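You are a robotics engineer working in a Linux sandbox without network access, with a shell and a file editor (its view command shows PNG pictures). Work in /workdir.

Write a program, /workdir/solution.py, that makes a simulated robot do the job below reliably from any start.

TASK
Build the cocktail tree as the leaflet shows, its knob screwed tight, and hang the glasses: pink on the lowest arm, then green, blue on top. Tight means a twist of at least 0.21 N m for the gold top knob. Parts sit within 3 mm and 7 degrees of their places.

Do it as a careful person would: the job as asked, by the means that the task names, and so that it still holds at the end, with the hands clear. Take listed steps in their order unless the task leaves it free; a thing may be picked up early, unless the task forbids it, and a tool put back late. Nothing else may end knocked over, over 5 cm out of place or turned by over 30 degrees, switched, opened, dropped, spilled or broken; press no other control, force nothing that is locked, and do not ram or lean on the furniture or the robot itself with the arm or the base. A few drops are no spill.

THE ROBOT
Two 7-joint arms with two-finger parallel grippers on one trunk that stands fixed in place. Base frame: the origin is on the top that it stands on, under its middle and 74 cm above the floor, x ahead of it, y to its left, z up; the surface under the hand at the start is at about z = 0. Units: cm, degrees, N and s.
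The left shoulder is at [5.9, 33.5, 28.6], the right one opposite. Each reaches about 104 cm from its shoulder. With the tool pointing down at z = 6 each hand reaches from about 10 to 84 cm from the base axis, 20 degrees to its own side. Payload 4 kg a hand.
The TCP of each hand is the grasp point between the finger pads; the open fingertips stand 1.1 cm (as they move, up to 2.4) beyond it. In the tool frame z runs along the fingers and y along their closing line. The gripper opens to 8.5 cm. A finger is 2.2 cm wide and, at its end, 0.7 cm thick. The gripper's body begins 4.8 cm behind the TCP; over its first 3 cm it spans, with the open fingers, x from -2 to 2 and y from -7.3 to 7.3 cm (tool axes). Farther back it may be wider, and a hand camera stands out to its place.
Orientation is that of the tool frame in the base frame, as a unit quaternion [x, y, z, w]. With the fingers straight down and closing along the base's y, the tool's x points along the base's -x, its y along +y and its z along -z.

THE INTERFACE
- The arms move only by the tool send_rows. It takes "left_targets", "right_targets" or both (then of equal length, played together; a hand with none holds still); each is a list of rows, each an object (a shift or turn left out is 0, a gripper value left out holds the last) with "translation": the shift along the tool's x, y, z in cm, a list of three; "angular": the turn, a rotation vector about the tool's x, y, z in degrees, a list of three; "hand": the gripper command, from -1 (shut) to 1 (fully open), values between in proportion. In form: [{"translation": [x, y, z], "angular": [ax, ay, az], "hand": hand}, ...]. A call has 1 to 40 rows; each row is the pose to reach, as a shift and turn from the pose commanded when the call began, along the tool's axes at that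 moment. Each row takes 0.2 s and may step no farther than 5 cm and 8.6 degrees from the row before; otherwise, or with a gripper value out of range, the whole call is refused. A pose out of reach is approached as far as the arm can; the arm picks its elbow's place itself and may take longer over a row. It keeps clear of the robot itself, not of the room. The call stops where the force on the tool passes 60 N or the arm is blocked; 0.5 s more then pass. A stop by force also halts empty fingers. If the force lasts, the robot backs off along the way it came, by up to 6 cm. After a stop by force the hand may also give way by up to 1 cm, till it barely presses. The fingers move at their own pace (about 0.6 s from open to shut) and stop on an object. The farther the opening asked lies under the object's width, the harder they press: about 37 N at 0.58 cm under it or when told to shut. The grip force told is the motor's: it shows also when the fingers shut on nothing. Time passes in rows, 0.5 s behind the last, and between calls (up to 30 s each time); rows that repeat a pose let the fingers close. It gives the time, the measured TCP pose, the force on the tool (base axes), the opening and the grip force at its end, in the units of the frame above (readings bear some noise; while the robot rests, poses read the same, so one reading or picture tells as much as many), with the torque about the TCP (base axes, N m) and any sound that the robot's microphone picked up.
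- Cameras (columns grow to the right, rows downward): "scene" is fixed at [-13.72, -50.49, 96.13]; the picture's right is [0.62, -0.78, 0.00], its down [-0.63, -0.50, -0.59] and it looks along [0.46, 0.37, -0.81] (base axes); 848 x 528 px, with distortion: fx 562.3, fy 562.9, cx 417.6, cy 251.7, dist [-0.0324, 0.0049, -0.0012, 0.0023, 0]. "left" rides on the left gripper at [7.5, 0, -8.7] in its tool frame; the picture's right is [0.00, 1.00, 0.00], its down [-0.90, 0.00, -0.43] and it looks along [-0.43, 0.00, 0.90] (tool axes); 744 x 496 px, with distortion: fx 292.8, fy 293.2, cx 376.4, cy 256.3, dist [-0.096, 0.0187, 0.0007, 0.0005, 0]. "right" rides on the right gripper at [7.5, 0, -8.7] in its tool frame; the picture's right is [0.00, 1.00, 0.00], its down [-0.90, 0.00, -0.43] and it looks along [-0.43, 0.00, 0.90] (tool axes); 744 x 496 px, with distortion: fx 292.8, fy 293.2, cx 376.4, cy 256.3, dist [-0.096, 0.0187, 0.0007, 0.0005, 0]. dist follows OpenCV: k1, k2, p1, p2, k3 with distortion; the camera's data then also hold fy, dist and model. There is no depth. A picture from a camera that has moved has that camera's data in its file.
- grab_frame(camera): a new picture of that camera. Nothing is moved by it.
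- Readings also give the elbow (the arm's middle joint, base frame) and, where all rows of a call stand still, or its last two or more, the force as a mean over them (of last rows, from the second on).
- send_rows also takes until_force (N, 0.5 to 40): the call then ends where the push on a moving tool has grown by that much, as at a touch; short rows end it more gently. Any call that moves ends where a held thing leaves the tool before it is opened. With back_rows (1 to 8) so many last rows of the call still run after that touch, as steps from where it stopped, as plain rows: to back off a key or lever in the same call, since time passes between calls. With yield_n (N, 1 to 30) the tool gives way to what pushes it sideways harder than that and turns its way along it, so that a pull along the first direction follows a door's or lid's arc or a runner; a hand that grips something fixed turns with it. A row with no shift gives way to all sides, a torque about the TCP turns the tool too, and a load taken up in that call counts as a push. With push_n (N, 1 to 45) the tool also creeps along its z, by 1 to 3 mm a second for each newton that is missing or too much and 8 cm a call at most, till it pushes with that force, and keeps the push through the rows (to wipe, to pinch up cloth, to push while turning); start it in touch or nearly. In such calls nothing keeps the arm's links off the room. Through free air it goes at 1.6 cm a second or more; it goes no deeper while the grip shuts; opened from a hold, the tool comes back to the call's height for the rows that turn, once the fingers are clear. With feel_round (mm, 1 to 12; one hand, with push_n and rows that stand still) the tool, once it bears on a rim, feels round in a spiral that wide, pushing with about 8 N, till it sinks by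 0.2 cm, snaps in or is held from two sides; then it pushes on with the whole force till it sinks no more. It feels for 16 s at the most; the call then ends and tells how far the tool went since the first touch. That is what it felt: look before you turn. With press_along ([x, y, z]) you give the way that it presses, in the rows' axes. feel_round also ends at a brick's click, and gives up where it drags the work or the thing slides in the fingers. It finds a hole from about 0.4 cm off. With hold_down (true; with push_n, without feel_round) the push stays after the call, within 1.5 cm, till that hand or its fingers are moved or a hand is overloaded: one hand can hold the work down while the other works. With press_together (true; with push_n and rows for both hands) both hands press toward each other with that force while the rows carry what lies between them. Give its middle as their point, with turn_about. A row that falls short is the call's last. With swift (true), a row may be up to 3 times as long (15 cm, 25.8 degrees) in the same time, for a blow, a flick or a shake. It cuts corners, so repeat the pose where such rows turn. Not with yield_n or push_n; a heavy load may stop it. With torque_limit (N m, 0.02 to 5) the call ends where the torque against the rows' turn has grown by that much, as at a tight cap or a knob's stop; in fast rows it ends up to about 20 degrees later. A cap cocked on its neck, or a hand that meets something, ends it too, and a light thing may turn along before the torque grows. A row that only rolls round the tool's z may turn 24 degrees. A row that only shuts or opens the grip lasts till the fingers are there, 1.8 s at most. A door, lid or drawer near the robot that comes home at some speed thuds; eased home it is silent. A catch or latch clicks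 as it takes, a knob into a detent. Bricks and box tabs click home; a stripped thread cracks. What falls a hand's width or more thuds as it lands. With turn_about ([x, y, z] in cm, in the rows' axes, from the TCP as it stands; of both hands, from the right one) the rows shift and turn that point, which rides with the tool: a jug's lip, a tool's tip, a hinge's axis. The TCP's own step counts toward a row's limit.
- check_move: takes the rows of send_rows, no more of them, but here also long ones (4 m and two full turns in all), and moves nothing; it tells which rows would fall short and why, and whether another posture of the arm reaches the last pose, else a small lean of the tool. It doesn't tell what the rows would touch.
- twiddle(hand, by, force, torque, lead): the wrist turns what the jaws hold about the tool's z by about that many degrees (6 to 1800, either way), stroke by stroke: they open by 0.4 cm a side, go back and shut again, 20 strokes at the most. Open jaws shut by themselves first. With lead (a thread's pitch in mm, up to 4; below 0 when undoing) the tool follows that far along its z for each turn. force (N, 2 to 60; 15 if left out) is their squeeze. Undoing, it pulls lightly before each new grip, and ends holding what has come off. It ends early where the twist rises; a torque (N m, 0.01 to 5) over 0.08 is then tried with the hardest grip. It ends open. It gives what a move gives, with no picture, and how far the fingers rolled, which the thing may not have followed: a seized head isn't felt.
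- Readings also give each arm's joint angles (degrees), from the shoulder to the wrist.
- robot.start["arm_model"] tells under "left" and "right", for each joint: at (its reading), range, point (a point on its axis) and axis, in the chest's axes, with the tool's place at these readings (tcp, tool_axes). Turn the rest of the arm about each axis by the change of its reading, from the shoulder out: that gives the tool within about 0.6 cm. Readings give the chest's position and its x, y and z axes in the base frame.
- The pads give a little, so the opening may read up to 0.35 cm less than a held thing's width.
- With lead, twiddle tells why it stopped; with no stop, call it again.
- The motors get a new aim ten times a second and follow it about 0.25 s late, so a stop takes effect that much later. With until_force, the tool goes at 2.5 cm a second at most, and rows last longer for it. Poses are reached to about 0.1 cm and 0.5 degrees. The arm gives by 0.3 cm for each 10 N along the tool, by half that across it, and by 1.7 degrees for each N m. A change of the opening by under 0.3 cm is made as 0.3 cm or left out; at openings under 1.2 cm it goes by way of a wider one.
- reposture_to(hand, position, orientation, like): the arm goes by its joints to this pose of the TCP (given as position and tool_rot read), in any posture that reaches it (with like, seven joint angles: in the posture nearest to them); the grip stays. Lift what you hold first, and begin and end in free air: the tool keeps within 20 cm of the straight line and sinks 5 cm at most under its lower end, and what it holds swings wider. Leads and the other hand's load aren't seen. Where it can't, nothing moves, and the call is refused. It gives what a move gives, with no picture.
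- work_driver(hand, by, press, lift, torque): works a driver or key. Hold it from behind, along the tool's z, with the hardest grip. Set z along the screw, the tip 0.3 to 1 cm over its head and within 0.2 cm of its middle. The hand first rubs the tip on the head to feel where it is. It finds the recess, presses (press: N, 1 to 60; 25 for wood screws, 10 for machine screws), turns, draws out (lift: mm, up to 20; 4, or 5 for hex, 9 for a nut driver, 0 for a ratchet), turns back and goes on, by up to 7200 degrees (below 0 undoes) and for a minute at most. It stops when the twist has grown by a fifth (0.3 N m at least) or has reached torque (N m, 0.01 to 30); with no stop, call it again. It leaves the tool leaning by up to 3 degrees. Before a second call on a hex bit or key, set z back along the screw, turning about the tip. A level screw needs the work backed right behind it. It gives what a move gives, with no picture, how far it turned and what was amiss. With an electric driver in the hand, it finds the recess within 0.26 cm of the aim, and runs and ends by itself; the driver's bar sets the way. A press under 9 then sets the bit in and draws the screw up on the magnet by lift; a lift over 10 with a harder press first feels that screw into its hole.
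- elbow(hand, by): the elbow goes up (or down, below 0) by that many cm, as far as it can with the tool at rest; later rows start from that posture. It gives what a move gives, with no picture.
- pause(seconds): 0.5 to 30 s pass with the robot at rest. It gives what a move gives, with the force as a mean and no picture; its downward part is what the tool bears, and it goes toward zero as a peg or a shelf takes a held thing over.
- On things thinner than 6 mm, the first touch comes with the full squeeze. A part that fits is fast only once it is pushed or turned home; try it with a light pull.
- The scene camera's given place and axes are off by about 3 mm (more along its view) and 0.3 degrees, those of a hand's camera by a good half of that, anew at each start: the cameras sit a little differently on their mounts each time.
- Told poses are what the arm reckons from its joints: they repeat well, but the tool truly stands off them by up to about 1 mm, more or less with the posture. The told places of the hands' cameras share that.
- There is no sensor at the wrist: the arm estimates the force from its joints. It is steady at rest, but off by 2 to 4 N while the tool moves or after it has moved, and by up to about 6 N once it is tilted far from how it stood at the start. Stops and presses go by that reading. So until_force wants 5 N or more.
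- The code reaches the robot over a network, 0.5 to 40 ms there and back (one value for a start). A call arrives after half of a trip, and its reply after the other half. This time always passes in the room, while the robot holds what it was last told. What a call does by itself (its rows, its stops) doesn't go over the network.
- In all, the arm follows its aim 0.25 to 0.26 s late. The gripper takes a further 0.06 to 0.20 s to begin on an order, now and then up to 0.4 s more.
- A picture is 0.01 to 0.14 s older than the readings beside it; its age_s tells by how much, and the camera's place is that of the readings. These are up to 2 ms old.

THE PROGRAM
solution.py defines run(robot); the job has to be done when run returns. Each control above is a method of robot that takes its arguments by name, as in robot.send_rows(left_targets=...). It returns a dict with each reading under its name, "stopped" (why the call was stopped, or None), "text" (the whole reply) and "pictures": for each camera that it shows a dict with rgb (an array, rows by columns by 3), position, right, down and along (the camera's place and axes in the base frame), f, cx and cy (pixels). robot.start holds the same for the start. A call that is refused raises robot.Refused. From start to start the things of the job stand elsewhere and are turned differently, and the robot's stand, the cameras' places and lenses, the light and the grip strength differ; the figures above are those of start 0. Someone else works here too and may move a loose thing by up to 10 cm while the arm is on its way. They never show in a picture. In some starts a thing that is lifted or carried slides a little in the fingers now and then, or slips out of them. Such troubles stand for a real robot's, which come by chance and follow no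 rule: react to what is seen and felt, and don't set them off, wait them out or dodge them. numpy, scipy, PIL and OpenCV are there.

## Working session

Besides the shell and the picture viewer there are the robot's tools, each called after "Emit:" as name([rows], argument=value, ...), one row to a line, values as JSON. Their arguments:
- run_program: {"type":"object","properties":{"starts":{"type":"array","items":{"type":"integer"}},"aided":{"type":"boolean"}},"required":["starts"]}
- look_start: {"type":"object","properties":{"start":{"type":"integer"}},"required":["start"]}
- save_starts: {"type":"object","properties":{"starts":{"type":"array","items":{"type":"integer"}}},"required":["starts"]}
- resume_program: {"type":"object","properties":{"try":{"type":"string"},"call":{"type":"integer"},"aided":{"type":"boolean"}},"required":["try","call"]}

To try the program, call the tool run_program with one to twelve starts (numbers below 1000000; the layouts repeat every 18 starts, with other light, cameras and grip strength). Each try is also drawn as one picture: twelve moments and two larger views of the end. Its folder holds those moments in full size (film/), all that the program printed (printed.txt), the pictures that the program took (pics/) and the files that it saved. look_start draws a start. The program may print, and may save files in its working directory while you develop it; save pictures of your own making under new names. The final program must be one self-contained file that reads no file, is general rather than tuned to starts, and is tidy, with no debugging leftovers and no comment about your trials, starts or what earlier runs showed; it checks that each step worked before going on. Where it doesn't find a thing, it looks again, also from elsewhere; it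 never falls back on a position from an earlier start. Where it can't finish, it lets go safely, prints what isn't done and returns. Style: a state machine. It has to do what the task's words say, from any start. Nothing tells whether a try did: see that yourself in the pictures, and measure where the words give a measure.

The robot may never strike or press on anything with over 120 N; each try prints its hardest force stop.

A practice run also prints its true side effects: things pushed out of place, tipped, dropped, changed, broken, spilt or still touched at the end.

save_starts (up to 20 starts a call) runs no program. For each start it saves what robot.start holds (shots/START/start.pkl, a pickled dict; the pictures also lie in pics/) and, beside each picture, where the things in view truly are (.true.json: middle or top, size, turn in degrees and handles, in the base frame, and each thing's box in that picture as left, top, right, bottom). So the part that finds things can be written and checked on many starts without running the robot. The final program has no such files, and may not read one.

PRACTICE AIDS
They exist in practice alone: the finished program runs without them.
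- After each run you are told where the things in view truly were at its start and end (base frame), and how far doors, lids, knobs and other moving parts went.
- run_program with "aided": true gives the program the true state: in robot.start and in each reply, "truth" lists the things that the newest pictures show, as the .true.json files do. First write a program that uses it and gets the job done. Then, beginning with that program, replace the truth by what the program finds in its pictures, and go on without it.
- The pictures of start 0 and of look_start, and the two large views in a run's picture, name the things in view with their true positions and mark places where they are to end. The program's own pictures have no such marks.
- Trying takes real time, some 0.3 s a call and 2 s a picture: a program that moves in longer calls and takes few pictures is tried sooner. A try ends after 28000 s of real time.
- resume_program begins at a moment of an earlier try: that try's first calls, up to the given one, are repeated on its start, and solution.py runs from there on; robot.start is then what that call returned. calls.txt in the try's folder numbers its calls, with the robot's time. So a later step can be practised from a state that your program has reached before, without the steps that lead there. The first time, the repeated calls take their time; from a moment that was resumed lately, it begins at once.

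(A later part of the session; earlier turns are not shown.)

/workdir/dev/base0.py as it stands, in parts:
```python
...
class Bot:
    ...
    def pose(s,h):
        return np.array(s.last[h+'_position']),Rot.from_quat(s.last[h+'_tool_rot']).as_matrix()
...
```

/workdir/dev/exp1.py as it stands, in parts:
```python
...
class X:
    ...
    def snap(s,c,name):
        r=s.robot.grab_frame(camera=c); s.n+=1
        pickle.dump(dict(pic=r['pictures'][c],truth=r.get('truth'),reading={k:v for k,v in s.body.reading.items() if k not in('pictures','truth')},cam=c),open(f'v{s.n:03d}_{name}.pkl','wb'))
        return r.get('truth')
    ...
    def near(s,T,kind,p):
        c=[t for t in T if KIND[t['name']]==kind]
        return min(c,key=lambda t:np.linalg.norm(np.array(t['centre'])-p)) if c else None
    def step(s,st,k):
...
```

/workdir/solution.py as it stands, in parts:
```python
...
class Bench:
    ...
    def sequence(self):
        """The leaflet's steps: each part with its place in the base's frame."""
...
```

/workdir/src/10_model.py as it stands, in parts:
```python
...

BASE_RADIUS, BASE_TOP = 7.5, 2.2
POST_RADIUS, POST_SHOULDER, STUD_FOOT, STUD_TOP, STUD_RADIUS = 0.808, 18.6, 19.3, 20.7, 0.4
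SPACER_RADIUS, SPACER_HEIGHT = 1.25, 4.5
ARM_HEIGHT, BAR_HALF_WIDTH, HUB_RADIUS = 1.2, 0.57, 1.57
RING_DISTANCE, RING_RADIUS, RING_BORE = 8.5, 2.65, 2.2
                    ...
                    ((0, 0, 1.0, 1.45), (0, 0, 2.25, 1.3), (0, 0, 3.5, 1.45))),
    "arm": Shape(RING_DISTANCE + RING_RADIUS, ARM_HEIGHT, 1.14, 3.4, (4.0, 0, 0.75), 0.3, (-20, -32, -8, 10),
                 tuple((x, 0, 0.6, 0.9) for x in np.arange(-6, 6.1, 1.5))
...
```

View /workdir/pics/a.png

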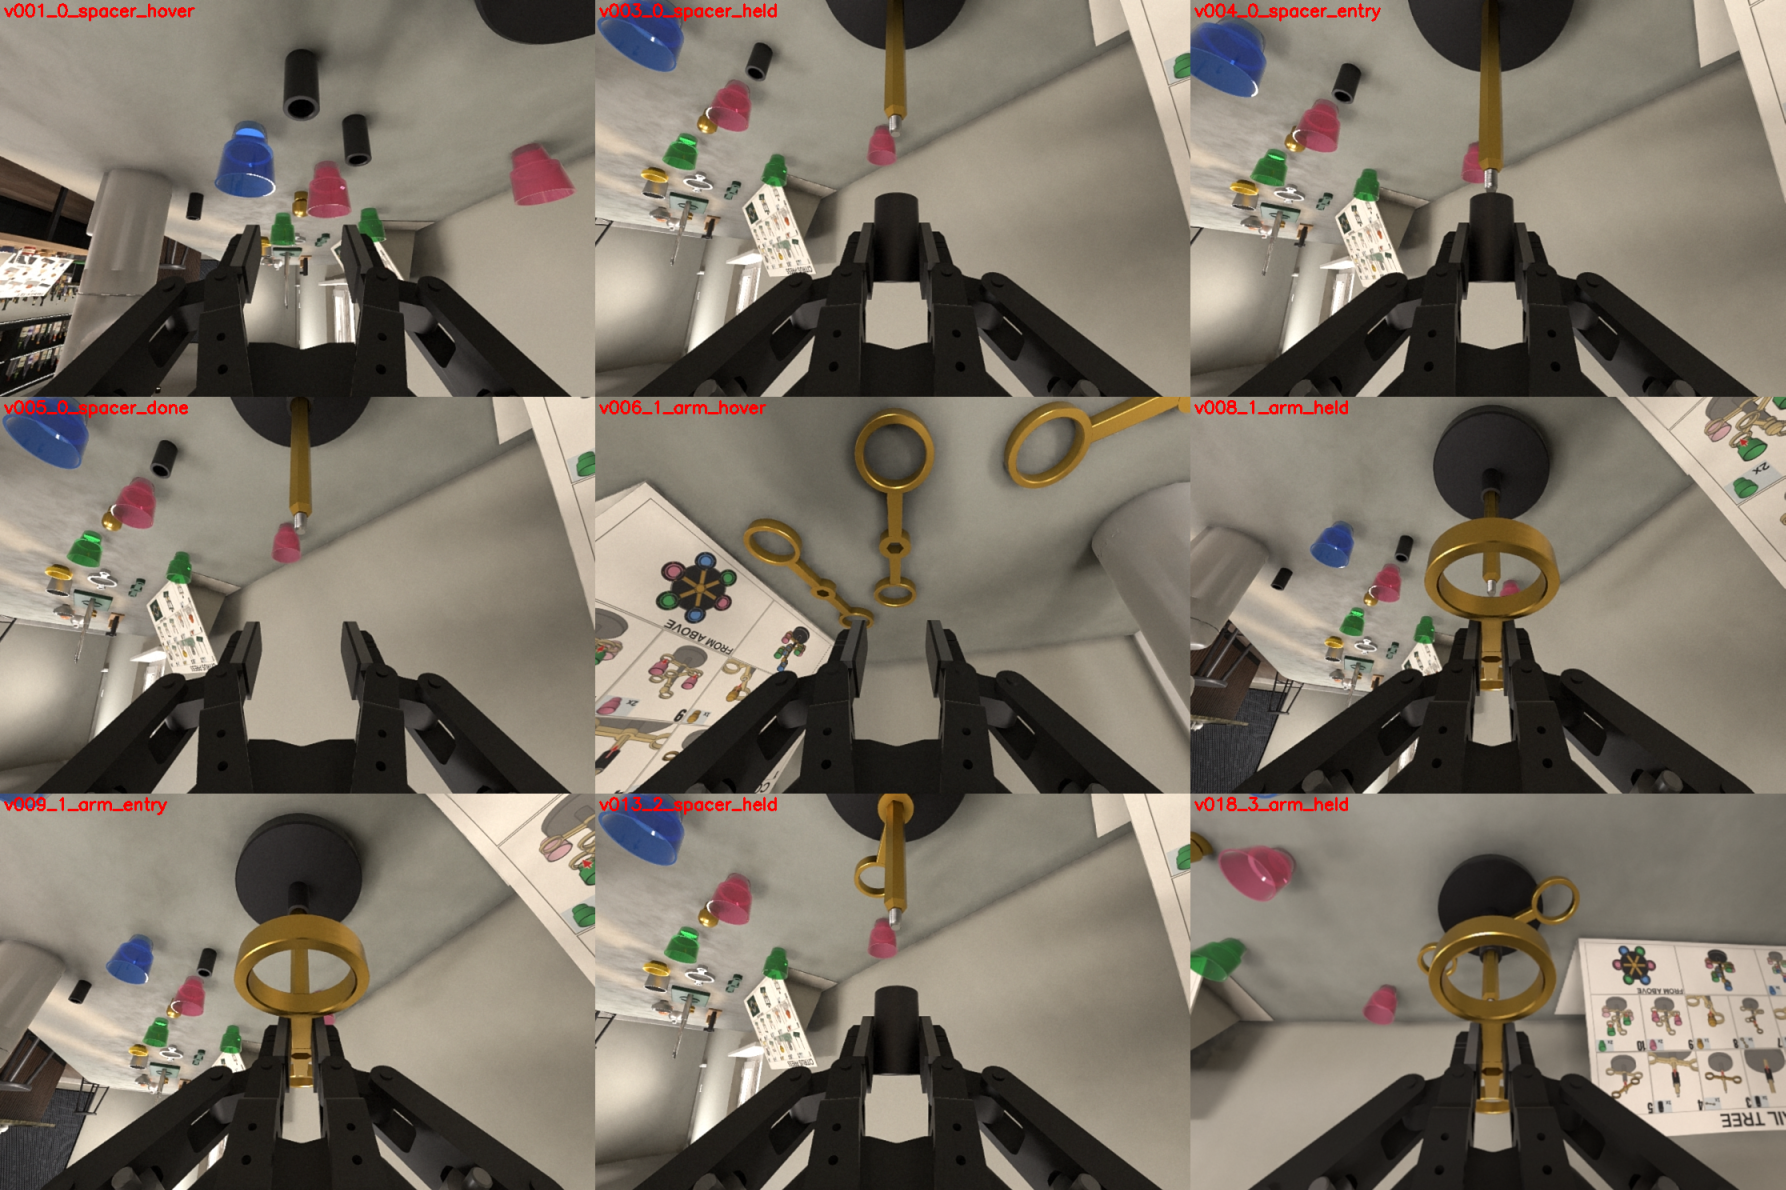

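```bash
cd /workdir; sed -i 's/BASE_RADIUS, BASE_TOP = 7.5, 2.2/BASE_RADIUS, BASE_TOP = 7.5, 2.4/; s/0.808, 18.6, 19.3, 20.7, 0.4/0.808, 18.8, 19.5, 20.7, 0.4/; s/= 1.2, 0.57, 1.57/= 1.2, 0.6, 1.57/; s/ARM_HEIGHT, 1.14, 3.4/ARM_HEIGHT, 1.2, 3.4/' src/10_model.py
sed -i "s/KIND\[t\['name'\]\]==kind/KIND.get(t['name'])==kind/" dev/exp1.py
cat >> dev/exp1.py <<'E'
def resumed(robot,n,gone,s=0,yaw=120):
    st=pickle.load(open(f'/workdir/shots/{s}/start.pkl','rb'))
    now=robot.pause(seconds=0.5)
    import json
    robot.start=dict(now); robot.start['arm_model']=st['arm_model']; robot.start['truth']=json.load(open(f'/workdir/shots/{s}/pics/000_scene.true.json'))['things']
    x=X(robot); x.b.first_yaw=yaw; x.b.fitted=x.b.sequence()[:n]
    x.b.loose=[t for t in x.b.loose if not any(np.linalg.norm(t.pose[:2,3]-g)<1 for g in gone)]
    return x
E
cat src/[123]*.py dev/exp1.py > solution.py; cat >> solution.py <<'E'
def run(robot):
    x=resumed(robot,4,[(29.6,-10.6),(35.6,-16.8),(30.4,28.7),(41.3,33.6)])
    for k,st in list(enumerate(x.b.sequence()))[4:7]: r=x.step(st,k)
    print(x.body.reading['text'])
    x.snap('scene','knob_on')
E
```

```text
(no output)
```

Emit:
resume_program(try="005_start0", call=88, aided=true)

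```text
start 0: the program ran to its end; ended at 244 s after 60 calls; force stops 0; side effects: ct knob is still touched; picture: runs/006_start0/film.png
truly, at the start (base frame, cm): tree base middle [42.7, 1.9, 10.3], turned -1.0 degrees; short black spacer middle [35.6, -16.8, 2.3], turned -168.0 degrees; gold tree arm middle [9.5, 20.8, 0.6], turned 14.0 degrees; pink tasting glass middle [59.3, -19.0, 3.3], turned -126.0 degrees; pink tasting glass middle [34.6, -26.3, 3.3], turned 53.0 degrees; short black spacer middle [13.0, -38.5, 2.3], turned 26.0 degrees; gold tree arm middle [30.4, 28.7, 0.6], turned -106.0 degrees; green tasting glass middle [29.0, -49.3, 3.3], turned -100.0 degrees; green tasting glass middle [47.4, -44.5, 3.3], turned -173.0 degrees; short black spacer middle [29.6, -10.6, 2.3], turned -100.0 degrees; gold tree arm middle [41.3, 33.6, 0.6], turned -85.0 degrees; blue tasting glass middle [25.0, -19.1, 3.3], turned -158.0 degrees; blue tasting glass middle [17.8, 3.6, 3.3], turned -120.0 degrees; gold top knob middle [32.0, -36.4, 2.2], turned 70.0 degrees; leaflet middle [57.8, 36.9, 13.3], turned -91.0 degrees
truly, at the end (base frame, cm): tree base middle [42.7, 1.9, 10.3], turned -1.0 degrees; short black spacer middle [42.7, 1.9, 10.4], turned -136.0 degrees; gold tree arm middle [42.7, 1.9, 18.9], turned -121.0 degrees; pink tasting glass middle [59.3, -19.0, 3.3], turned -126.0 degrees; pink tasting glass middle [34.6, -26.3, 3.3], turned 53.0 degrees; short black spacer middle [42.7, 1.8, 16.1], turned 18.0 degrees; gold tree arm middle [42.7, 1.9, 7.5], turned 119.0 degrees; green tasting glass middle [29.0, -49.3, 3.3], turned -100.0 degrees; green tasting glass middle [47.4, -44.5, 3.3], turned -173.0 degrees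; short black spacer middle [42.7, 1.9, 4.7], turned -61.0 degrees; gold tree arm middle [42.7, 1.9, 13.2], turned 179.0 degrees; blue tasting glass middle [25.0, -19.1, 3.3], turned -158.0 degrees; blue tasting glass middle [17.8, 3.6, 3.3], turned -120.0 degrees; gold top knob middle [42.7, 1.9, 22.4], turned 59.0 degrees; leaflet middle [57.8, 36.9, 13.3], turned -91.0 degrees
) want [42.7  1.9 13.8] -1
  base [42.7, 1.9, 10.3] -1.0 0
  repo None 9.8
202 grip arm right [14.07, 21.92, 2.84] F [0.7, -0.7, 3.9] T [0.15, -0.15, 0.02] gap 1.2 36.9 None []
204 lifted right [22.86, 24.1, 14.91] F [2.8, -0.4, 1.8] T [0.12, 0.27, 0.01] gap 1.2 37.1 None []
  held exp [42.66  1.91 25.74] -121.0 true [42.7, 1.9, 25.8] -121.0 0 base {'name': 'tree base', 'centre': [42.7, 1.9, 10.3], 'size': [15.0, 15.0, 20.7], 'yaw': -1.0, 'tilt': 0, 'foot_top_z': [0.0, 20.7]}
214 down right [40.31, -2.14, 21.14] F [0.6, -0.2, 0.7] T [-0.17, 0.22, -0.1] gap 1.2 36.7 None []
  left to go [ 0.02  0.   -0.  ]
216 released right [40.31, -2.14, 21.14] F [0.4, -0.1, 1.4] T [-0.13, 0.19, -0.07] gap 3.44 0.1 None []
  placed ([42.7, 1.9, 18.9], -121.0, 0, [18.3, 19.5]) want [42.7  1.9 18.3] -121
  base [42.7, 1.9, 10.3] -1.0 0
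  repo None 9.8
  repo None 4.1
  repo None 4.2
232 grip knob right [31.97, -36.4, 3.86] F [2.3, 1.6, 3.3] T [-0.29, 0.25, 0.09] gap 3.08 36.6 None []
234 lifted right [31.94, -36.38, 14.87] F [2.5, 0.9, -1.3] T [-0.18, 0.45, -0.03] gap 3.08 36.8 None []
  held exp [42.67  1.96 27.37] 58.8 true [42.7, 1.9, 27.4] 59.0 0 base {'name': 'tree base', 'centre': [42.7, 1.9, 10.3], 'size': [15.0, 15.0, 20.7], 'yaw': -1.0, 'tilt': 0, 'foot_top_z': [0.0, 20.7]}
244 down right [42.73, 1.89, 24.1] F [1.7, 2.4, 1.5] T [-0.44, 0.18, -0.09] gap 3.08 36.2 stopped in row 1 (right hand): the force on the tool changed by as much as was asked; the commanded pose now lies on the row's line, as far along as the tool got []
  left to go [ 0.02 -0.    0.74]
time_s: 243.7
left_position: [47.19, 17.85, 90.0]
left_tool_rot: [0.796, -0.143, 0.58, 0.102]
left_force: [-0.5, 1.8, -0.9]
left_wrist_torque: [-0.71, -0.39, -0.48]
left_finger_gap: 3.4
left_finger_force: 0.1
left_joint angles: [27.2, 2.7, 9.8, 20.4, -2.7, 84.9, 0.8]
left_elbow: [8.1, 32.48, 70.6]
right_position: [42.73, 1.89, 24.1]
right_tool_rot: [-0.599, 0.801, -0.002, -0.001]
right_force: [1.7, 2.4, 1.5]
right_wrist_torque: [-0.44, 0.18, -0.09]
right_finger_gap: 3.08
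right_finger_force: 36.2
right_joint angles: [44.3, 29.8, 1.2, 78.9, -0.4, 71.4, -149.4]
right_elbow: [21.41, -18.79, 65.1]
right joints allow a turn about the tool's z of: [30.0, -360.0]
chest position: [0.01, 0.01, 28.58]
chest axes: [[1.0, 0.0, 0.0], [0.0, 1.0, 0.0], [0.0, 0.0, 1.0]]
stopped in row 1 (right hand): the force on the tool changed by as much as was asked; the commanded pose now lies on the row's line, as far along as the tool got
```

```bash
cd /workdir; D=$(ls -d runs/* | tail -1); cut -c1-200 $D/printed.txt | sed "s/base {.*//" | head -22; tail -2 $D/calls.txt
```

```text
  repo None 9.7
175 grip spacer right [13.39, -39.23, 3.61] F [2.4, 2.1, 0.0] T [-0.27, 0.13, 0.49] gap 2.48 36.7 None []
177 lifted right [17.3, -47.33, 15.7] F [1.0, 3.3, 0.5] T [-0.43, 0.09, 0.49] gap 2.48 36.8 None []
  held exp [42.65  1.91 27.44] 29.1 true [42.7, 1.8, 27.5] 18.0 0 
189 down right [43.04, 1.18, 17.42] F [1.2, 3.2, 3.3] T [-0.6, 0.01, 0.35] gap 2.44 37.2 None []
  left to go [-0.05  0.01  0.01]
190 released right [43.04, 1.18, 17.42] F [1.1, 3.0, 3.5] T [-0.6, 0.0, 0.34] gap 4.64 0.1 None []
  placed ([42.7, 1.8, 16.1], 18.0, 0, [13.8, 18.3]) want [42.7  1.9 13.8] -1
  base [42.7, 1.9, 10.3] -1.0 0
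  repo None 9.8
202 grip arm right [14.07, 21.92, 2.84] F [0.7, -0.7, 3.9] T [0.15, -0.15, 0.02] gap 1.2 36.9 None []
204 lifted right [22.86, 24.1, 14.91] F [2.8, -0.4, 1.8] T [0.12, 0.27, 0.01] gap 1.2 37.1 None []
  held exp [42.66  1.91 25.74] -121.0 true [42.7, 1.9, 25.8] -121.0 0 
214 down right [40.31, -2.14, 21.14] F [0.6, -0.2, 0.7] T [-0.17, 0.22, -0.1] gap 1.2 36.7 None []
  left to go [ 0.02  0.   -0.  ]
216 released right [40.31, -2.14, 21.14] F [0.4, -0.1, 1.4] T [-0.13, 0.19, -0.07] gap 3.44 0.1 None []
  placed ([42.7, 1.9, 18.9], -121.0, 0, [18.3, 19.5]) want [42.7  1.9 18.3] -121
  base [42.7, 1.9, 10.3] -1.0 0
  repo None 9.8
  repo None 4.1
  repo None 4.2
232 grip knob right [31.97, -36.4, 3.86] F [2.3, 1.6, 3.3] T [-0.29, 0.25, 0.09] gap 3.08 36.6 None []
147 243.7 s send_rows
148 243.7 s grab_frame
```

```bash
cd /workdir && ls -la . src dev runs && wc -l src/* dev/*
```

```text
.:
total 76
drwxr-xr-x  8 agent agent  4096 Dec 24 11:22 .
drwxr-xr-x 22 root  root   4096 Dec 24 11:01 ..
drwxr-xr-x  2 agent agent  4096 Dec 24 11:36 dev
drwxr-xr-x  2 agent agent  4096 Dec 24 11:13 pics
drwxr-xr-x  7 agent agent  4096 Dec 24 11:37 runs
drwxr-xr-x 20 agent agent  4096 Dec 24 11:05 shots
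-rw-r--r--  1 agent agent 41740 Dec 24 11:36 solution.py
drwxr-xr-x  2 agent agent  4096 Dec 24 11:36 src
drwxr-xr-x  3 agent agent  4096 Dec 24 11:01 start0

dev:
total 48
drwxr-xr-x 2 agent agent 4096 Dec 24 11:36 .
drwxr-xr-x 8 agent agent 4096 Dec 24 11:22 ..
-rw-r--r-- 1 agent agent 3775 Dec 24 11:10 base0.py
-rw-r--r-- 1 agent agent  566 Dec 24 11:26 dbg1.py
-rw-r--r-- 1 agent agent 4584 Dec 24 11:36 exp1.py
-rw-r--r-- 1 agent agent  927 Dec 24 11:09 k0.py
-rw-r--r-- 1 agent agent  613 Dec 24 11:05 mont.py
-rw-r--r-- 1 agent agent 2331 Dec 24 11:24 plantest.py
-rw-r--r-- 1 agent agent 1593 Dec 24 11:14 rect.py
-rw-r--r-- 1 agent agent  354 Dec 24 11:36 show.py
-rw-r--r-- 1 agent agent  627 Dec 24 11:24 truth.py

runs:
total 28
drwxr-xr-x 7 agent agent 4096 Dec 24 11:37 .
drwxr-xr-x 8 agent agent 4096 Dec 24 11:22 ..
drwxr-xr-x 4 agent agent 4096 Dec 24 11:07 002_start0
drwxr-xr-x 4 agent agent 4096 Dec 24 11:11 003_start0
drwxr-xr-x 4 agent agent 4096 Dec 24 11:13 004_start0
drwxr-xr-x 4 agent agent 4096 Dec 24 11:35 005_start0
drwxr-xr-x 4 agent agent 4096 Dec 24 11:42 006_start0

src:
total 52
drwxr-xr-x 2 agent agent  4096 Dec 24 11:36 .
drwxr-xr-x 8 agent agent  4096 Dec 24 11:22 ..
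-rw-r--r-- 1 agent agent 11978 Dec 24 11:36 10_model.py
-rw-r--r-- 1 agent agent 12296 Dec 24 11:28 20_plan.py
-rw-r--r-- 1 agent agent  3867 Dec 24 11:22 30_motion.py
-rw-r--r-- 1 agent agent  8791 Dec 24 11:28 35_bench.py
  251 src/10_model.py
  233 src/20_plan.py
   80 src/30_motion.py
  171 src/35_bench.py
   72 dev/base0.py
   13 dev/dbg1.py
   64 dev/exp1.py
   18 dev/k0.py
   12 dev/mont.py
   36 dev/plantest.py
   23 dev/rect.py
    9 dev/show.py
   11 dev/truth.py
  993 total
```

```bash
cd /workdir && cat src/10_model.py src/20_plan.py
```

```text
"""Builds the cocktail tree: spacer, arm, spacer, arm, spacer, arm, knob, then the glasses.

Lengths are in cm and angles in degrees. A pose is a 4 x 4 matrix in the base frame. A part's own
frame has its origin in the middle of its underside, z up, and x along a tree arm.
"""
from dataclasses import dataclass, field

import cv2
import numpy as np
from scipy import ndimage
from scipy.spatial.transform import Rotation

# ---------------------------------------------------------------- the kit

BASE_RADIUS, BASE_TOP = 7.5, 2.4
POST_RADIUS, POST_SHOULDER, STUD_FOOT, STUD_TOP, STUD_RADIUS = 0.808, 18.8, 19.5, 20.7, 0.4
SPACER_RADIUS, SPACER_HEIGHT = 1.25, 4.5
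ARM_HEIGHT, BAR_HALF_WIDTH, HUB_RADIUS = 1.2, 0.6, 1.57
RING_DISTANCE, RING_RADIUS, RING_BORE = 8.5, 2.65, 2.2
KNOB_RADIUS, KNOB_HEIGHT = 1.6, 4.3
GLASS_RADIUS, GLASS_HEIGHT, GLASS_SHOULDER = 2.9, 6.6, 2.2
LEVEL_HEIGHT, LEVEL_TURN = SPACER_HEIGHT + ARM_HEIGHT, 60.0
LEAFLET_WIDTH, LEAFLET_DEPTH, LEAFLET_HEIGHT = 42.0, 19.3, 26.5
COLOURS = ("pink", "green", "blue")
KIT = {"spacer": 3, "arm": 3, "knob": 1, "pink": 2, "green": 2, "blue": 2}
HANDS = ("left", "right")
FULL_OPENING = 8.52
UP = np.array([0.0, 0.0, 1.0])


@dataclass(frozen=True)
class Shape:
    """How a kind of part is held, and the room that it takes."""
    radius: float
    height: float
    width: float        # between the pads
    opening: float      # of the fingers, before and after the hold
    grip_point: tuple   # in the part's frame
    pad_depth: float    # from the fingertips back to the grip point
    tilts: tuple        # of the tool about its closing line; below 0 the camera is the low side
    balls: tuple        # (x, y, z, radius) that cover the part


GLASS = Shape(GLASS_RADIUS, GLASS_HEIGHT, 5.75, 8.0, (0, 0, 6.1), 1.4, (-30, -15, -45, 0, 20),
              ((0, 0, 1.5, 2.1), (0, 0, 3.8, 2.7))
              + tuple((1.8 * np.cos(a), 1.8 * np.sin(a), 5.7, 1.3) for a in np.arange(8) * np.pi / 4))
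SHAPES = {
    "spacer": Shape(SPACER_RADIUS, SPACER_HEIGHT, 2.5, 4.6, (0, 0, 2.8), 1.2, (-45, -55, -25, 0),
                    ((0, 0, 1.0, 1.45), (0, 0, 2.25, 1.3), (0, 0, 3.5, 1.45))),
    "arm": Shape(RING_DISTANCE + RING_RADIUS, ARM_HEIGHT, 1.2, 3.4, (4.0, 0, 0.75), 0.3, (-20, -32, -8, 10),
                 tuple((x, 0, 0.6, 0.9) for x in np.arange(-6, 6.1, 1.5))
                 + tuple((end * RING_DISTANCE + 2 * np.cos(a), 2 * np.sin(a), 0.6, 0.8)
                         for end in (-1, 1) for a in np.arange(8) * np.pi / 4)),
    "knob": Shape(KNOB_RADIUS, KNOB_HEIGHT, 3.2, 5.4, (0, 0, 2.7), 1.2, (0, -20, -35, 20),
                  ((0, 0, 1.1, 1.5), (0, 0, 2.7, 1.8))),
    "pink": GLASS, "green": GLASS, "blue": GLASS,
}


# ---------------------------------------------------------------- poses

def unit(v):
    v = np.asarray(v, float)
    return v / np.maximum(np.linalg.norm(v, axis=-1, keepdims=True), 1e-9)


def make_pose(position=(0, 0, 0), turn=(0, 0, 0)):
    """A pose from a position and a rotation vector or matrix."""
    pose = np.eye(4)
    turn = np.asarray(turn, float)
    pose[:3, :3] = turn if turn.ndim == 2 else Rotation.from_rotvec(turn, degrees=True).as_matrix()
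    pose[:3, 3] = position
    return pose


def upright(position, yaw=0.0):
    return make_pose(position, (0, 0, yaw))


def shifted(pose, by):
    pose = np.array(pose)
    pose[..., :3, 3] += by
    return pose


def carry(pose, points):
    """Points given in a pose's frame, in the frame outside it; poses may be stacked."""
    return np.asarray(points, float) @ np.swapaxes(pose[..., :3, :3], -1, -2) + pose[..., None, :3, 3]


def turn_of(pose):
    return Rotation.from_matrix(pose[..., :3, :3]).as_rotvec(degrees=True)


def yaw_of(pose):
    return np.degrees(np.arctan2(pose[1, 0], pose[0, 0]))


def lean_of(pose):
    return np.degrees(np.arccos(np.clip(pose[2, 2], -1, 1)))


def heading(yaw):
    return np.array([np.cos(np.radians(yaw)), np.sin(np.radians(yaw)), 0.0])


def wrap(angle, period=360.0):
    return (angle + period / 2) % period - period / 2


def tool_pose(position, camera_side, tilt):
    """The tool pointing down, its camera toward the yaw camera_side, then tilted."""
    down = upright(position, camera_side) @ make_pose(turn=(180, 0, 0))
    return down @ make_pose(turn=(0, tilt, 0))


# ---------------------------------------------------------------- the robot's build

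def fingertip(opening):
    """How far the fingertips stand beyond the TCP: they swing forward as they shut."""
    return min(2.4, np.sqrt(5.715 ** 2 - (opening / 2 - 0.5) ** 2) - 3.2)


def hand_balls(opening):
    """Balls (x, y, z, radius) in the tool frame that cover the gripper, its camera and the wrist."""
    tip, half = fingertip(opening), opening / 2
    knuckle = np.array([half + 2.1, tip - 5.0])
    crank = np.array([6.2, -6.6 - 0.2 * opening])
    quarter = [(0.65, half + 0.4, tip - 0.45, 0.45)]
    quarter += [(0.4, half + 0.75, tip - back, 0.75) for back in (1.4, 2.5, 3.6)]
    quarter += [(0.8, *(knuckle + share * (crank - knuckle)), 1.1) for share in (0, 0.5, 1)]
    quarter += [(0.8, half + 0.6, tip - 4.8, 1.0), (0.8, half / 2 + 1.2, tip / 2 - 6.2, 1.1)]
    balls = [(sx * x, sy * y, z, r) for x, y, z, r in quarter for sx in (-1, 1) for sy in (-1, 1)]
    balls += [(0, y, -6.7, 2.0) for y in (-1.2, 1.2)] + [(0, y, -8.6, 2.1) for y in (-2.4, 2.4)]
    balls += [(0, 0, z, 4.0) for z in (-11.7, -14.5, -17.5, -21)]
    balls += [(-4.2, y, z, 1.5) for y in (-0.8, 0.8) for z in (-8.9, -11)]
    balls += [(8.1, 0, -9.7, 2.1), (5.3, 0, -11, 1.2)] + [(5.6, y, -15, 2.5) for y in (-2.8, 0, 2.8)]
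    return np.array(balls)


def place_balls(pose, balls):
    balls = np.asarray(balls, float)
    centres = carry(pose, balls[:, :3])
    return np.concatenate([centres, np.broadcast_to(balls[:, 3:], centres.shape[:-1] + (1,))], -1)


def joint_turns(axis, angles):
    """Stacked rotation matrices about one axis."""
    return Rotation.from_rotvec(np.outer(angles, axis), degrees=True).as_matrix()


class Kinematics:
    """One arm's joints, from the model that the robot tells."""
    # (from, to, share of the way, radius) between shoulder 0, elbow 1, wrist 2 and TCP 3
    LINK_BALLS = np.array([(0, 1, 0.3, 6.5), (0, 1, 0.47, 6.3), (0, 1, 0.65, 6.0), (0, 1, 0.82, 6.5),
                           (0, 1, 1.0, 7.0), (1, 2, 0.22, 6.3), (1, 2, 0.44, 5.4), (1, 2, 0.64, 5.0),
                           (1, 2, 0.82, 5.4), (1, 2, 1.0, 6.0), (2, 3, 0.18, 5.0)])

    def __init__(self, start, hand):
        model = start["arm_model"][hand]
        back = make_pose(start["chest position"], np.array(start["chest axes"]).T)
        self.axes, self.points = [], []
        for axis, point, angle in zip(unit(model["axis"]), np.array(model["point"]), model["at"]):
            self.axes.append(back[:3, :3] @ axis)
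            self.points.append(carry(back, [point])[0])
            back = back @ make_pose(point, -angle * axis) @ make_pose(-point)
        self.tool = back @ make_pose(model["tcp"], Rotation.from_matrix(np.array(model["tool_axes"]).T).as_matrix())
        self.low, self.high = np.array(model["range"]).T
        self.signs = np.sign([axis[1 if joint % 2 else 2] for joint, axis in enumerate(self.axes)])
        self.shoulder = np.array([*self.points[0][:2], self.points[1][2]])
        self.lengths = np.diff([self.points[1][2], self.points[3][2], self.points[5][2], self.tool[2, 3]])

    def forward(self, joints):
        """Tool poses, joint points and joint axes for stacked joint angles."""
        joints = np.atleast_2d(joints)
        frame = np.tile(np.eye(4), (len(joints), 1, 1))
        points, axes = [], []
        for axis, point, angles in zip(self.axes, self.points, joints.T):
            points.append(frame[:, :3, :3] @ point + frame[:, :3, 3])
            axes.append(frame[:, :3, :3] @ axis)
            step = np.tile(np.eye(4), (len(joints), 1, 1))
            step[:, :3, :3] = joint_turns(axis, angles)
            step[:, :3, 3] = point - step[:, :3, :3] @ point
            frame = frame @ step
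        return frame @ self.tool, np.stack(points, 1), np.stack(axes, 1)

    def link_balls(self, joints):
        """Balls that cover the upper arm and the forearm, and the tool poses."""
        tools, points, _ = self.forward(joints)
        corners = np.concatenate([points[:, [1, 3, 5]], tools[:, None, :3, 3]], 1)
        first, second = (corners[:, self.LINK_BALLS[:, k].astype(int)] for k in (0, 1))
        centres = first + self.LINK_BALLS[:, 2:3] * (second - first)
        radii = np.broadcast_to(self.LINK_BALLS[:, 3:], centres.shape[:-1] + (1,))
        return np.concatenate([centres, radii], -1), tools

    def follow(self, joints, poses, rounds=3):
        """The joint angles that reach the poses by the least change, and whether they do."""
        joints = np.array(joints, float)
        for left in range(rounds, -1, -1):
            tools, points, axes = self.forward(joints)
            miss = np.hstack([(poses[:, :3, 3] - tools[:, :3, 3]) / 30,
                              np.radians(turn_of(poses[:, :3, :3] @ np.swapaxes(tools[:, :3, :3], 1, 2)))])
            if not left:
                return joints, np.linalg.norm(miss, axis=1) < 0.004
            rates = np.concatenate([np.cross(axes, tools[:, None, :3, 3] - points) / 30, axes], 2)
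            square = np.swapaxes(rates, 1, 2) @ rates + 1e-4 * np.eye(6)
            joints += np.degrees(rates @ np.linalg.solve(square, miss[..., None]))[..., 0]

    def room(self, joints):
        """Degrees left to the nearest end of a joint's range."""
        return np.minimum(joints - self.low, self.high - joints).min(-1)

    def postures(self, poses, swivels=(0, -22, 22, -48, 48)):
        """Joint angles for tool poses: (index of the pose, elbow swivel from straight up, angles)."""
        upper, fore, hand = self.lengths
        index = np.repeat(np.arange(len(poses)), len(swivels))
        swivel = np.tile(np.array(swivels, float), len(poses))
        span = poses[index, :3, 3] - hand * poses[index, :3, 2] - self.shoulder
        length = np.linalg.norm(span, axis=1)
        near = (length < upper + fore - 1.0) & (length > 24.5)
        if not near.any():
            return index[near], swivel[near], np.zeros((0, 7))
        index, swivel, span, length = index[near], swivel[near], span[near], length[near, None]
        along = span / length
        rise = unit(UP - along * along[:, 2:])
        foot = (upper ** 2 - fore ** 2 + length ** 2) / (2 * length)
        angle = np.radians(swivel)[:, None]
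        elbow = foot * along + np.sqrt(upper ** 2 - foot ** 2) * (np.cos(angle) * rise + np.sin(angle) * np.cross(rise, along))

        def aim(frame, direction, side):
            x, y, z = np.einsum("nji,nj->in", frame, unit(direction))
            swing, bend = np.degrees([np.arctan2(side * y, side * x), side * np.arccos(np.clip(z, -1, 1))])
            return [swing, bend], frame @ joint_turns(UP, swing) @ joint_turns((0, 1, 0), bend)

        found = []
        for shoulder_side in (1, -1):
            first, frame = aim(np.tile(np.eye(3), (len(index), 1, 1)), elbow, shoulder_side)
            second, frame = aim(frame, span - elbow, 1)
            for wrist_side in (1, -1):
                third, last = aim(frame, poses[index, :3, 2], wrist_side)
                roll = np.swapaxes(last, 1, 2) @ poses[index, :3, :3] @ self.tool[:3, :3].T
                found.append(np.stack(first + second + third + [np.degrees(np.arctan2(roll[:, 1, 0], roll[:, 0, 0]))], 1))
        joints = np.vstack(found) * self.signs
        index, swivel = np.tile(index, 4), np.tile(swivel, 4)
        keep = (self.room(joints) > 0) & (np.abs(joints[:, 2]) < 110) & (np.abs(joints[:, 4]) < 125)
        if not keep.any():
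            return index[keep], swivel[keep], joints[keep]
        joints, reached = self.follow(joints[keep], poses[index[keep]])
        return index[keep][reached], swivel[keep][reached], joints[reached]


# ---------------------------------------------------------------- what is in the way

@dataclass(eq=False)
class Thing:
    """A part of the kit, or the tree's base."""
    kind: str
    pose: np.ndarray

    def solids(self, margin):
        """Upright rounded slabs that cover it: (x0, y0, x1, y1, radius, bottom, top, margin)."""
        def slab(first, second, radius, bottom, top):
            (x0, y0, z0), (x1, y1, z1) = carry(self.pose, [first, second])
            return x0, y0, x1, y1, radius, min(z0, z1) + bottom, max(z0, z1) + top, margin

        def disc(x, radius, bottom, top):
            return slab((x, 0, 0), (x, 0, 0), radius, bottom, top)

        if self.kind == "base":
            return [disc(0, BASE_RADIUS, 0, BASE_TOP), disc(0, POST_RADIUS, 0, STUD_TOP)]
        shape = SHAPES[self.kind]
        if self.kind == "arm":
            return [slab((-6, 0, 0), (6, 0, 0), BAR_HALF_WIDTH, 0, ARM_HEIGHT), disc(0, HUB_RADIUS, 0, ARM_HEIGHT),
                    disc(-RING_DISTANCE, RING_RADIUS, 0, ARM_HEIGHT), disc(RING_DISTANCE, RING_RADIUS, 0, ARM_HEIGHT)]
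        if lean_of(self.pose) > 30:
            return [slab((0, 0, 0.5), (0, 0, shape.height - 0.5), shape.radius, -shape.radius, shape.radius)]
        return [disc(0, shape.radius, 0, shape.height)]


@dataclass
class Room:
    """The walls behind and to the left of the table, and the leaflets' poses (middle of the front edge)."""
    back: float
    side: float
    leaflets: list = field(default_factory=list)

    def leaflet_faces(self):
        """For each leaflet the planes (outward normal, offset) of the wedge that it fills."""
        slope = unit([-LEAFLET_HEIGHT, 0, LEAFLET_DEPTH - 1.5])
        faces = np.array([(*slope, 0), (0, 1, 0, LEAFLET_WIDTH / 2), (0, -1, 0, LEAFLET_WIDTH / 2),
                          (0, 0, 1, LEAFLET_HEIGHT), (1, 0, 0, LEAFLET_DEPTH), (-1, 0, 0, 0)])
        normals = [faces[:, :3] @ pose[:3, :3].T for pose in self.leaflets]
        return [(n, faces[:, 3] + n @ pose[:3, 3]) for n, pose in zip(normals, self.leaflets)]


MAST_SOLIDS = [(-0.3, 0, -0.3, 0, 5.4, 0, 5.8, 0.8), (-10, 0, 5.2, 0, 3.3, 8.0, 11.5, 0.8), (0, 0, 0, 0, 3.6, 0, 9, 0.8)]
MAST_BALLS = ([(-0.5 - 0.254 * (z - 10), 0, z, 3.0) for z in range(12, 90, 4)]
              + [(-12, y, 83, 7.5) for y in (-4, 4)])


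class Obstacles:
    """All that a moving arm must keep clear of. Slack is the distance less the margin due to a thing."""
    TABLE_MARGIN, WALL_MARGIN, ROBOT_MARGIN, FAR = 0.1, 1.2, 1.5, 7.0

    def __init__(self, room, supports, solids, balls):
        """The table and the supports are what a load may rest on."""
        self.room = room
        self.solids = np.array(supports + solids, np.float32)
        self.balls = np.array(balls, np.float32)
        self.faces = room.leaflet_faces()
        self.bearing = [0] + [3 + len(self.faces) + k for k in range(len(supports))]

    def slack(self, balls):
        """For stacked sets of balls, the slack to each obstacle; FAR where it is plainly ample."""
        balls = balls.astype(np.float32)
        centres, radii = np.ascontiguousarray(balls[..., :3]), balls[..., 3]
        x, y, z = (np.ascontiguousarray(balls[..., k]) for k in range(3))
        low, high = centres.min((0, 1)) - radii.max() - self.FAR, centres.max((0, 1)) + radii.max() + self.FAR
        columns = [z - self.TABLE_MARGIN, self.room.back - x - self.WALL_MARGIN, self.room.side - y - self.WALL_MARGIN]
        for normals, offsets in self.faces:
            planes = [x * nx + y * ny + z * nz - offset for (nx, ny, nz), offset in zip(normals.tolist(), offsets.tolist())]
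            columns.append(np.maximum.reduce(planes) - self.WALL_MARGIN)
        for x0, y0, x1, y1, radius, bottom, top, margin in self.solids:
            if (top < low[2] or min(x0, x1) - radius > high[0] or max(x0, x1) + radius < low[0]
                    or min(y0, y1) - radius > high[1] or max(y0, y1) + radius < low[1]):
                columns.append(None)
                continue
            dx, dy = x - x0, y - y0
            if x0 != x1 or y0 != y1:
                share = np.clip((dx * (x1 - x0) + dy * (y1 - y0)) / ((x1 - x0) ** 2 + (y1 - y0) ** 2), 0, 1)
                dx, dy = dx - share * (x1 - x0), dy - share * (y1 - y0)
            beside, above = np.sqrt(dx * dx + dy * dy) - radius, np.maximum(bottom - z, z - top)
            outside = np.sqrt(np.maximum(beside, 0) ** 2 + np.maximum(above, 0) ** 2)
            columns.append(outside + np.minimum(np.maximum(beside, above), 0) - margin)
        reach = self.balls[:, 3:]
        near = self.balls[((self.balls[:, :3] + reach > low) & (self.balls[:, :3] - reach < high)).all(1)]
        columns.append(ball_gaps(centres, near) - self.ROBOT_MARGIN if len(near) else None)
        return np.stack([np.full(len(balls), self.FAR) if column is None else (column - radii).min(-1)
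                         for column in columns], -1)


def ball_gaps(points, balls):
    """The distance from each point to the nearest ball's surface; both may be stacked."""
    centres = balls[..., :3]
    squares = ((points ** 2).sum(-1)[..., None] - 2 * points @ np.swapaxes(centres, -1, -2)
               + (centres ** 2).sum(-1)[..., None, :])
    return (np.sqrt(np.maximum(squares, 0)) - balls[..., None, :, 3]).min(-1)


def crowding(slack):
    """A cost that grows as things get near, and is infinite where a margin is broken."""
    return np.where(slack.min(-1) > 0, np.exp(-np.clip(slack, 0, 30) / 1.2).sum(-1), np.inf)


# ---------------------------------------------------------------- planning

@dataclass
class Approach:
    """A way to a tool pose: by the joints to its first waypoint, then in straight lines."""
    hand: str
    index: int          # of the goal among those offered
    waypoints: list     # tool poses; the last is the goal
    joints: np.ndarray  # at the first waypoint
    cost: float


class Planner:
    """Plans the moves of one arm among obstacles, with an optional load (balls in the tool frame)."""
    TRANSIT_SLACK, LINK_ALLOWANCE, JOINT_ROOM = 2.2, 1.2, 6.0

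    def __init__(self, hand, kinematics, obstacles, openings, load=None):
        self.hand, self.kinematics, self.obstacles, self.load = hand, kinematics, obstacles, load
        self.balls = np.unique(np.vstack([hand_balls(opening) for opening in openings]), axis=0)

    def hand_slack(self, tools, may_rest=False):
        slack = self.obstacles.slack(place_balls(tools, self.balls))
        if self.load is None:
            return slack
        load_slack = self.obstacles.slack(place_balls(tools, self.load))
        if may_rest:
            load_slack[:, self.obstacles.bearing] = np.inf
        return np.minimum(slack, load_slack)

    def link_slack(self, joints):
        """The slack of the links to the obstacles, and of the hand to its own upper arm."""
        links, tools = self.kinematics.link_balls(joints)
        coarse = self.balls[self.balls[:, 3] > 0.7]
        hand = place_balls(tools, coarse if self.load is None else np.vstack([coarse, self.load]))
        own = (ball_gaps(hand[..., :3], links[:, :5]) - hand[..., 3]).min(-1, keepdims=True)
        return np.hstack([self.obstacles.slack(links[:, 2:]) - self.LINK_ALLOWANCE, own - 1.0]), tools

    def slack(self, joints):
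        links, tools = self.link_slack(joints)
        return np.minimum(links.min(1), self.hand_slack(tools).min(1))

    def approaches(self, goals, offsets, costs, now):
        """The feasible approaches to the goals, best first.

        offsets[i] lists the waypoints of goal i as shifts from it, beginning nearest to the goal.
        """
        goals, offsets = np.array(goals), np.array(offsets, float)
        corners = np.concatenate([np.zeros((len(goals), 1, 3)), offsets], 1)
        steps = [corners[:, 0]]
        for first, second in zip(np.swapaxes(corners, 0, 1), np.swapaxes(corners, 0, 1)[1:]):
            count = int(np.ceil(np.linalg.norm(second - first, axis=1).max() / 1.6))
            steps += [first + (second - first) * k / count for k in range(1, count + 1)]
        steps = np.stack(steps, 1)

        alive, least = np.arange(len(goals)), None
        for step in range(steps.shape[1]):
            slack = self.hand_slack(shifted(goals[alive], steps[alive, step]), may_rest=True)
            least = slack if least is None else np.minimum(least, slack)
            free = least.min(1) > 0
            alive, least, slack = alive[free], least[free], slack[free]
            if not len(alive):
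                return []
        hand_cost = np.asarray(costs, float)[alive] + crowding(least) + 1.5 * np.clip(3 - slack.min(1), 0, 3)

        which, swivel, joints = self.kinematics.postures(goals[alive])
        index, cost = alive[which], hand_cost[which] + np.abs(swivel) / 45
        worst = np.zeros(len(index))
        for step in sorted({*range(0, steps.shape[1], 3), steps.shape[1] - 1}):
            if not len(index):
                return []
            joints, reached = self.kinematics.follow(joints, shifted(goals[index], steps[index, step]))
            room = np.minimum(self.kinematics.room(joints), joints[:, 3] - 16)
            strain = crowding(self.link_slack(joints)[0]) + np.clip(20 - room, 0, 20) / 10
            worst = np.maximum(worst, np.where(reached & (room > self.JOINT_ROOM), strain, np.inf))
            index, cost, joints, worst = (a[np.isfinite(worst)] for a in (index, cost, joints, worst))
        cost = cost + worst + np.abs(joints - now).max(1, initial=0) / 150
        return [Approach(self.hand, index[k], [shifted(goals[index[k]], s) for s in corners[index[k], ::-1]],
                         joints[k], cost[k]) for k in np.argsort(cost)[:40]]

    def transit(self, start, goal, random):
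        """Joint waypoints from start to goal through free air, or None."""
        ends = np.array([start, goal])
        spare = np.minimum(self.slack(ends) - 0.15, self.TRANSIT_SLACK)

        def free(first, second):
            joints = np.linspace(first, second, int(np.abs(second - first).max() / 2.5) + 2)
            away = np.abs(joints[:, None] - ends).max(2)
            needed = np.minimum((spare + away / 15).min(1), self.TRANSIT_SLACK)
            return all((self.slack(joints[k::4]) >= needed[k::4]).all() for k in range(min(4, len(joints))))

        path = [ends[0], ends[1]] if free(*ends) else self._search(ends, free, random)
        if path is None:
            return None
        short = [path[0]]
        while len(path) > 1:
            far = next((k for k in range(len(path) - 1, 1, -1) if free(path[0], path[k])), 1)
            path = path[far:]
            short += self._split(short[-1], path[0])
        return short[1:]

    def _search(self, ends, free, random):
        """Grows a tree of free moves from each end until the two meet."""
        trees = [[[ends[0]]], [[ends[1]]]]
        for attempt in range(260):
            sample = ends[0] + random.uniform(0, 1, 7) * (ends[1] - ends[0])
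            sample += (0.4 + attempt / 130) * random.normal((0, -12, 0, -15, 0, 0, 0), (18, 14, 15, 18, 18, 20, 20))
            sample = np.clip(sample, self.kinematics.low + 8, self.kinematics.high - 8)
            joined = []
            for tree in trees:
                nearest = min(tree, key=lambda path: np.abs(path[-1] - sample) @ (3, 3, 2, 2, 1, 1, 0.4))
                for share in (1, 0.35):
                    point = nearest[-1] + share * (sample - nearest[-1])
                    if free(nearest[-1], point):
                        tree.append(nearest + [point])
                        joined += [tree[-1]] if share == 1 else []
                        break
            if len(joined) == 2:
                return joined[0] + joined[1][-2::-1]
        return None

    def _split(self, first, second):
        """Cuts a joint move into pieces over which the tool neither strays nor sinks much."""
        track = self.kinematics.forward(np.linspace(first, second, 15))[0][:, :3, 3]
        stray = np.linalg.norm(track - np.linspace(track[0], track[-1], 15), axis=1).max()
        if stray < 14 and track[:, 2].min() > track[[0, -1], 2].min() - 3:
            return [second]
        middle = (first + second) / 2
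        return self._split(first, middle) + self._split(middle, second)
```

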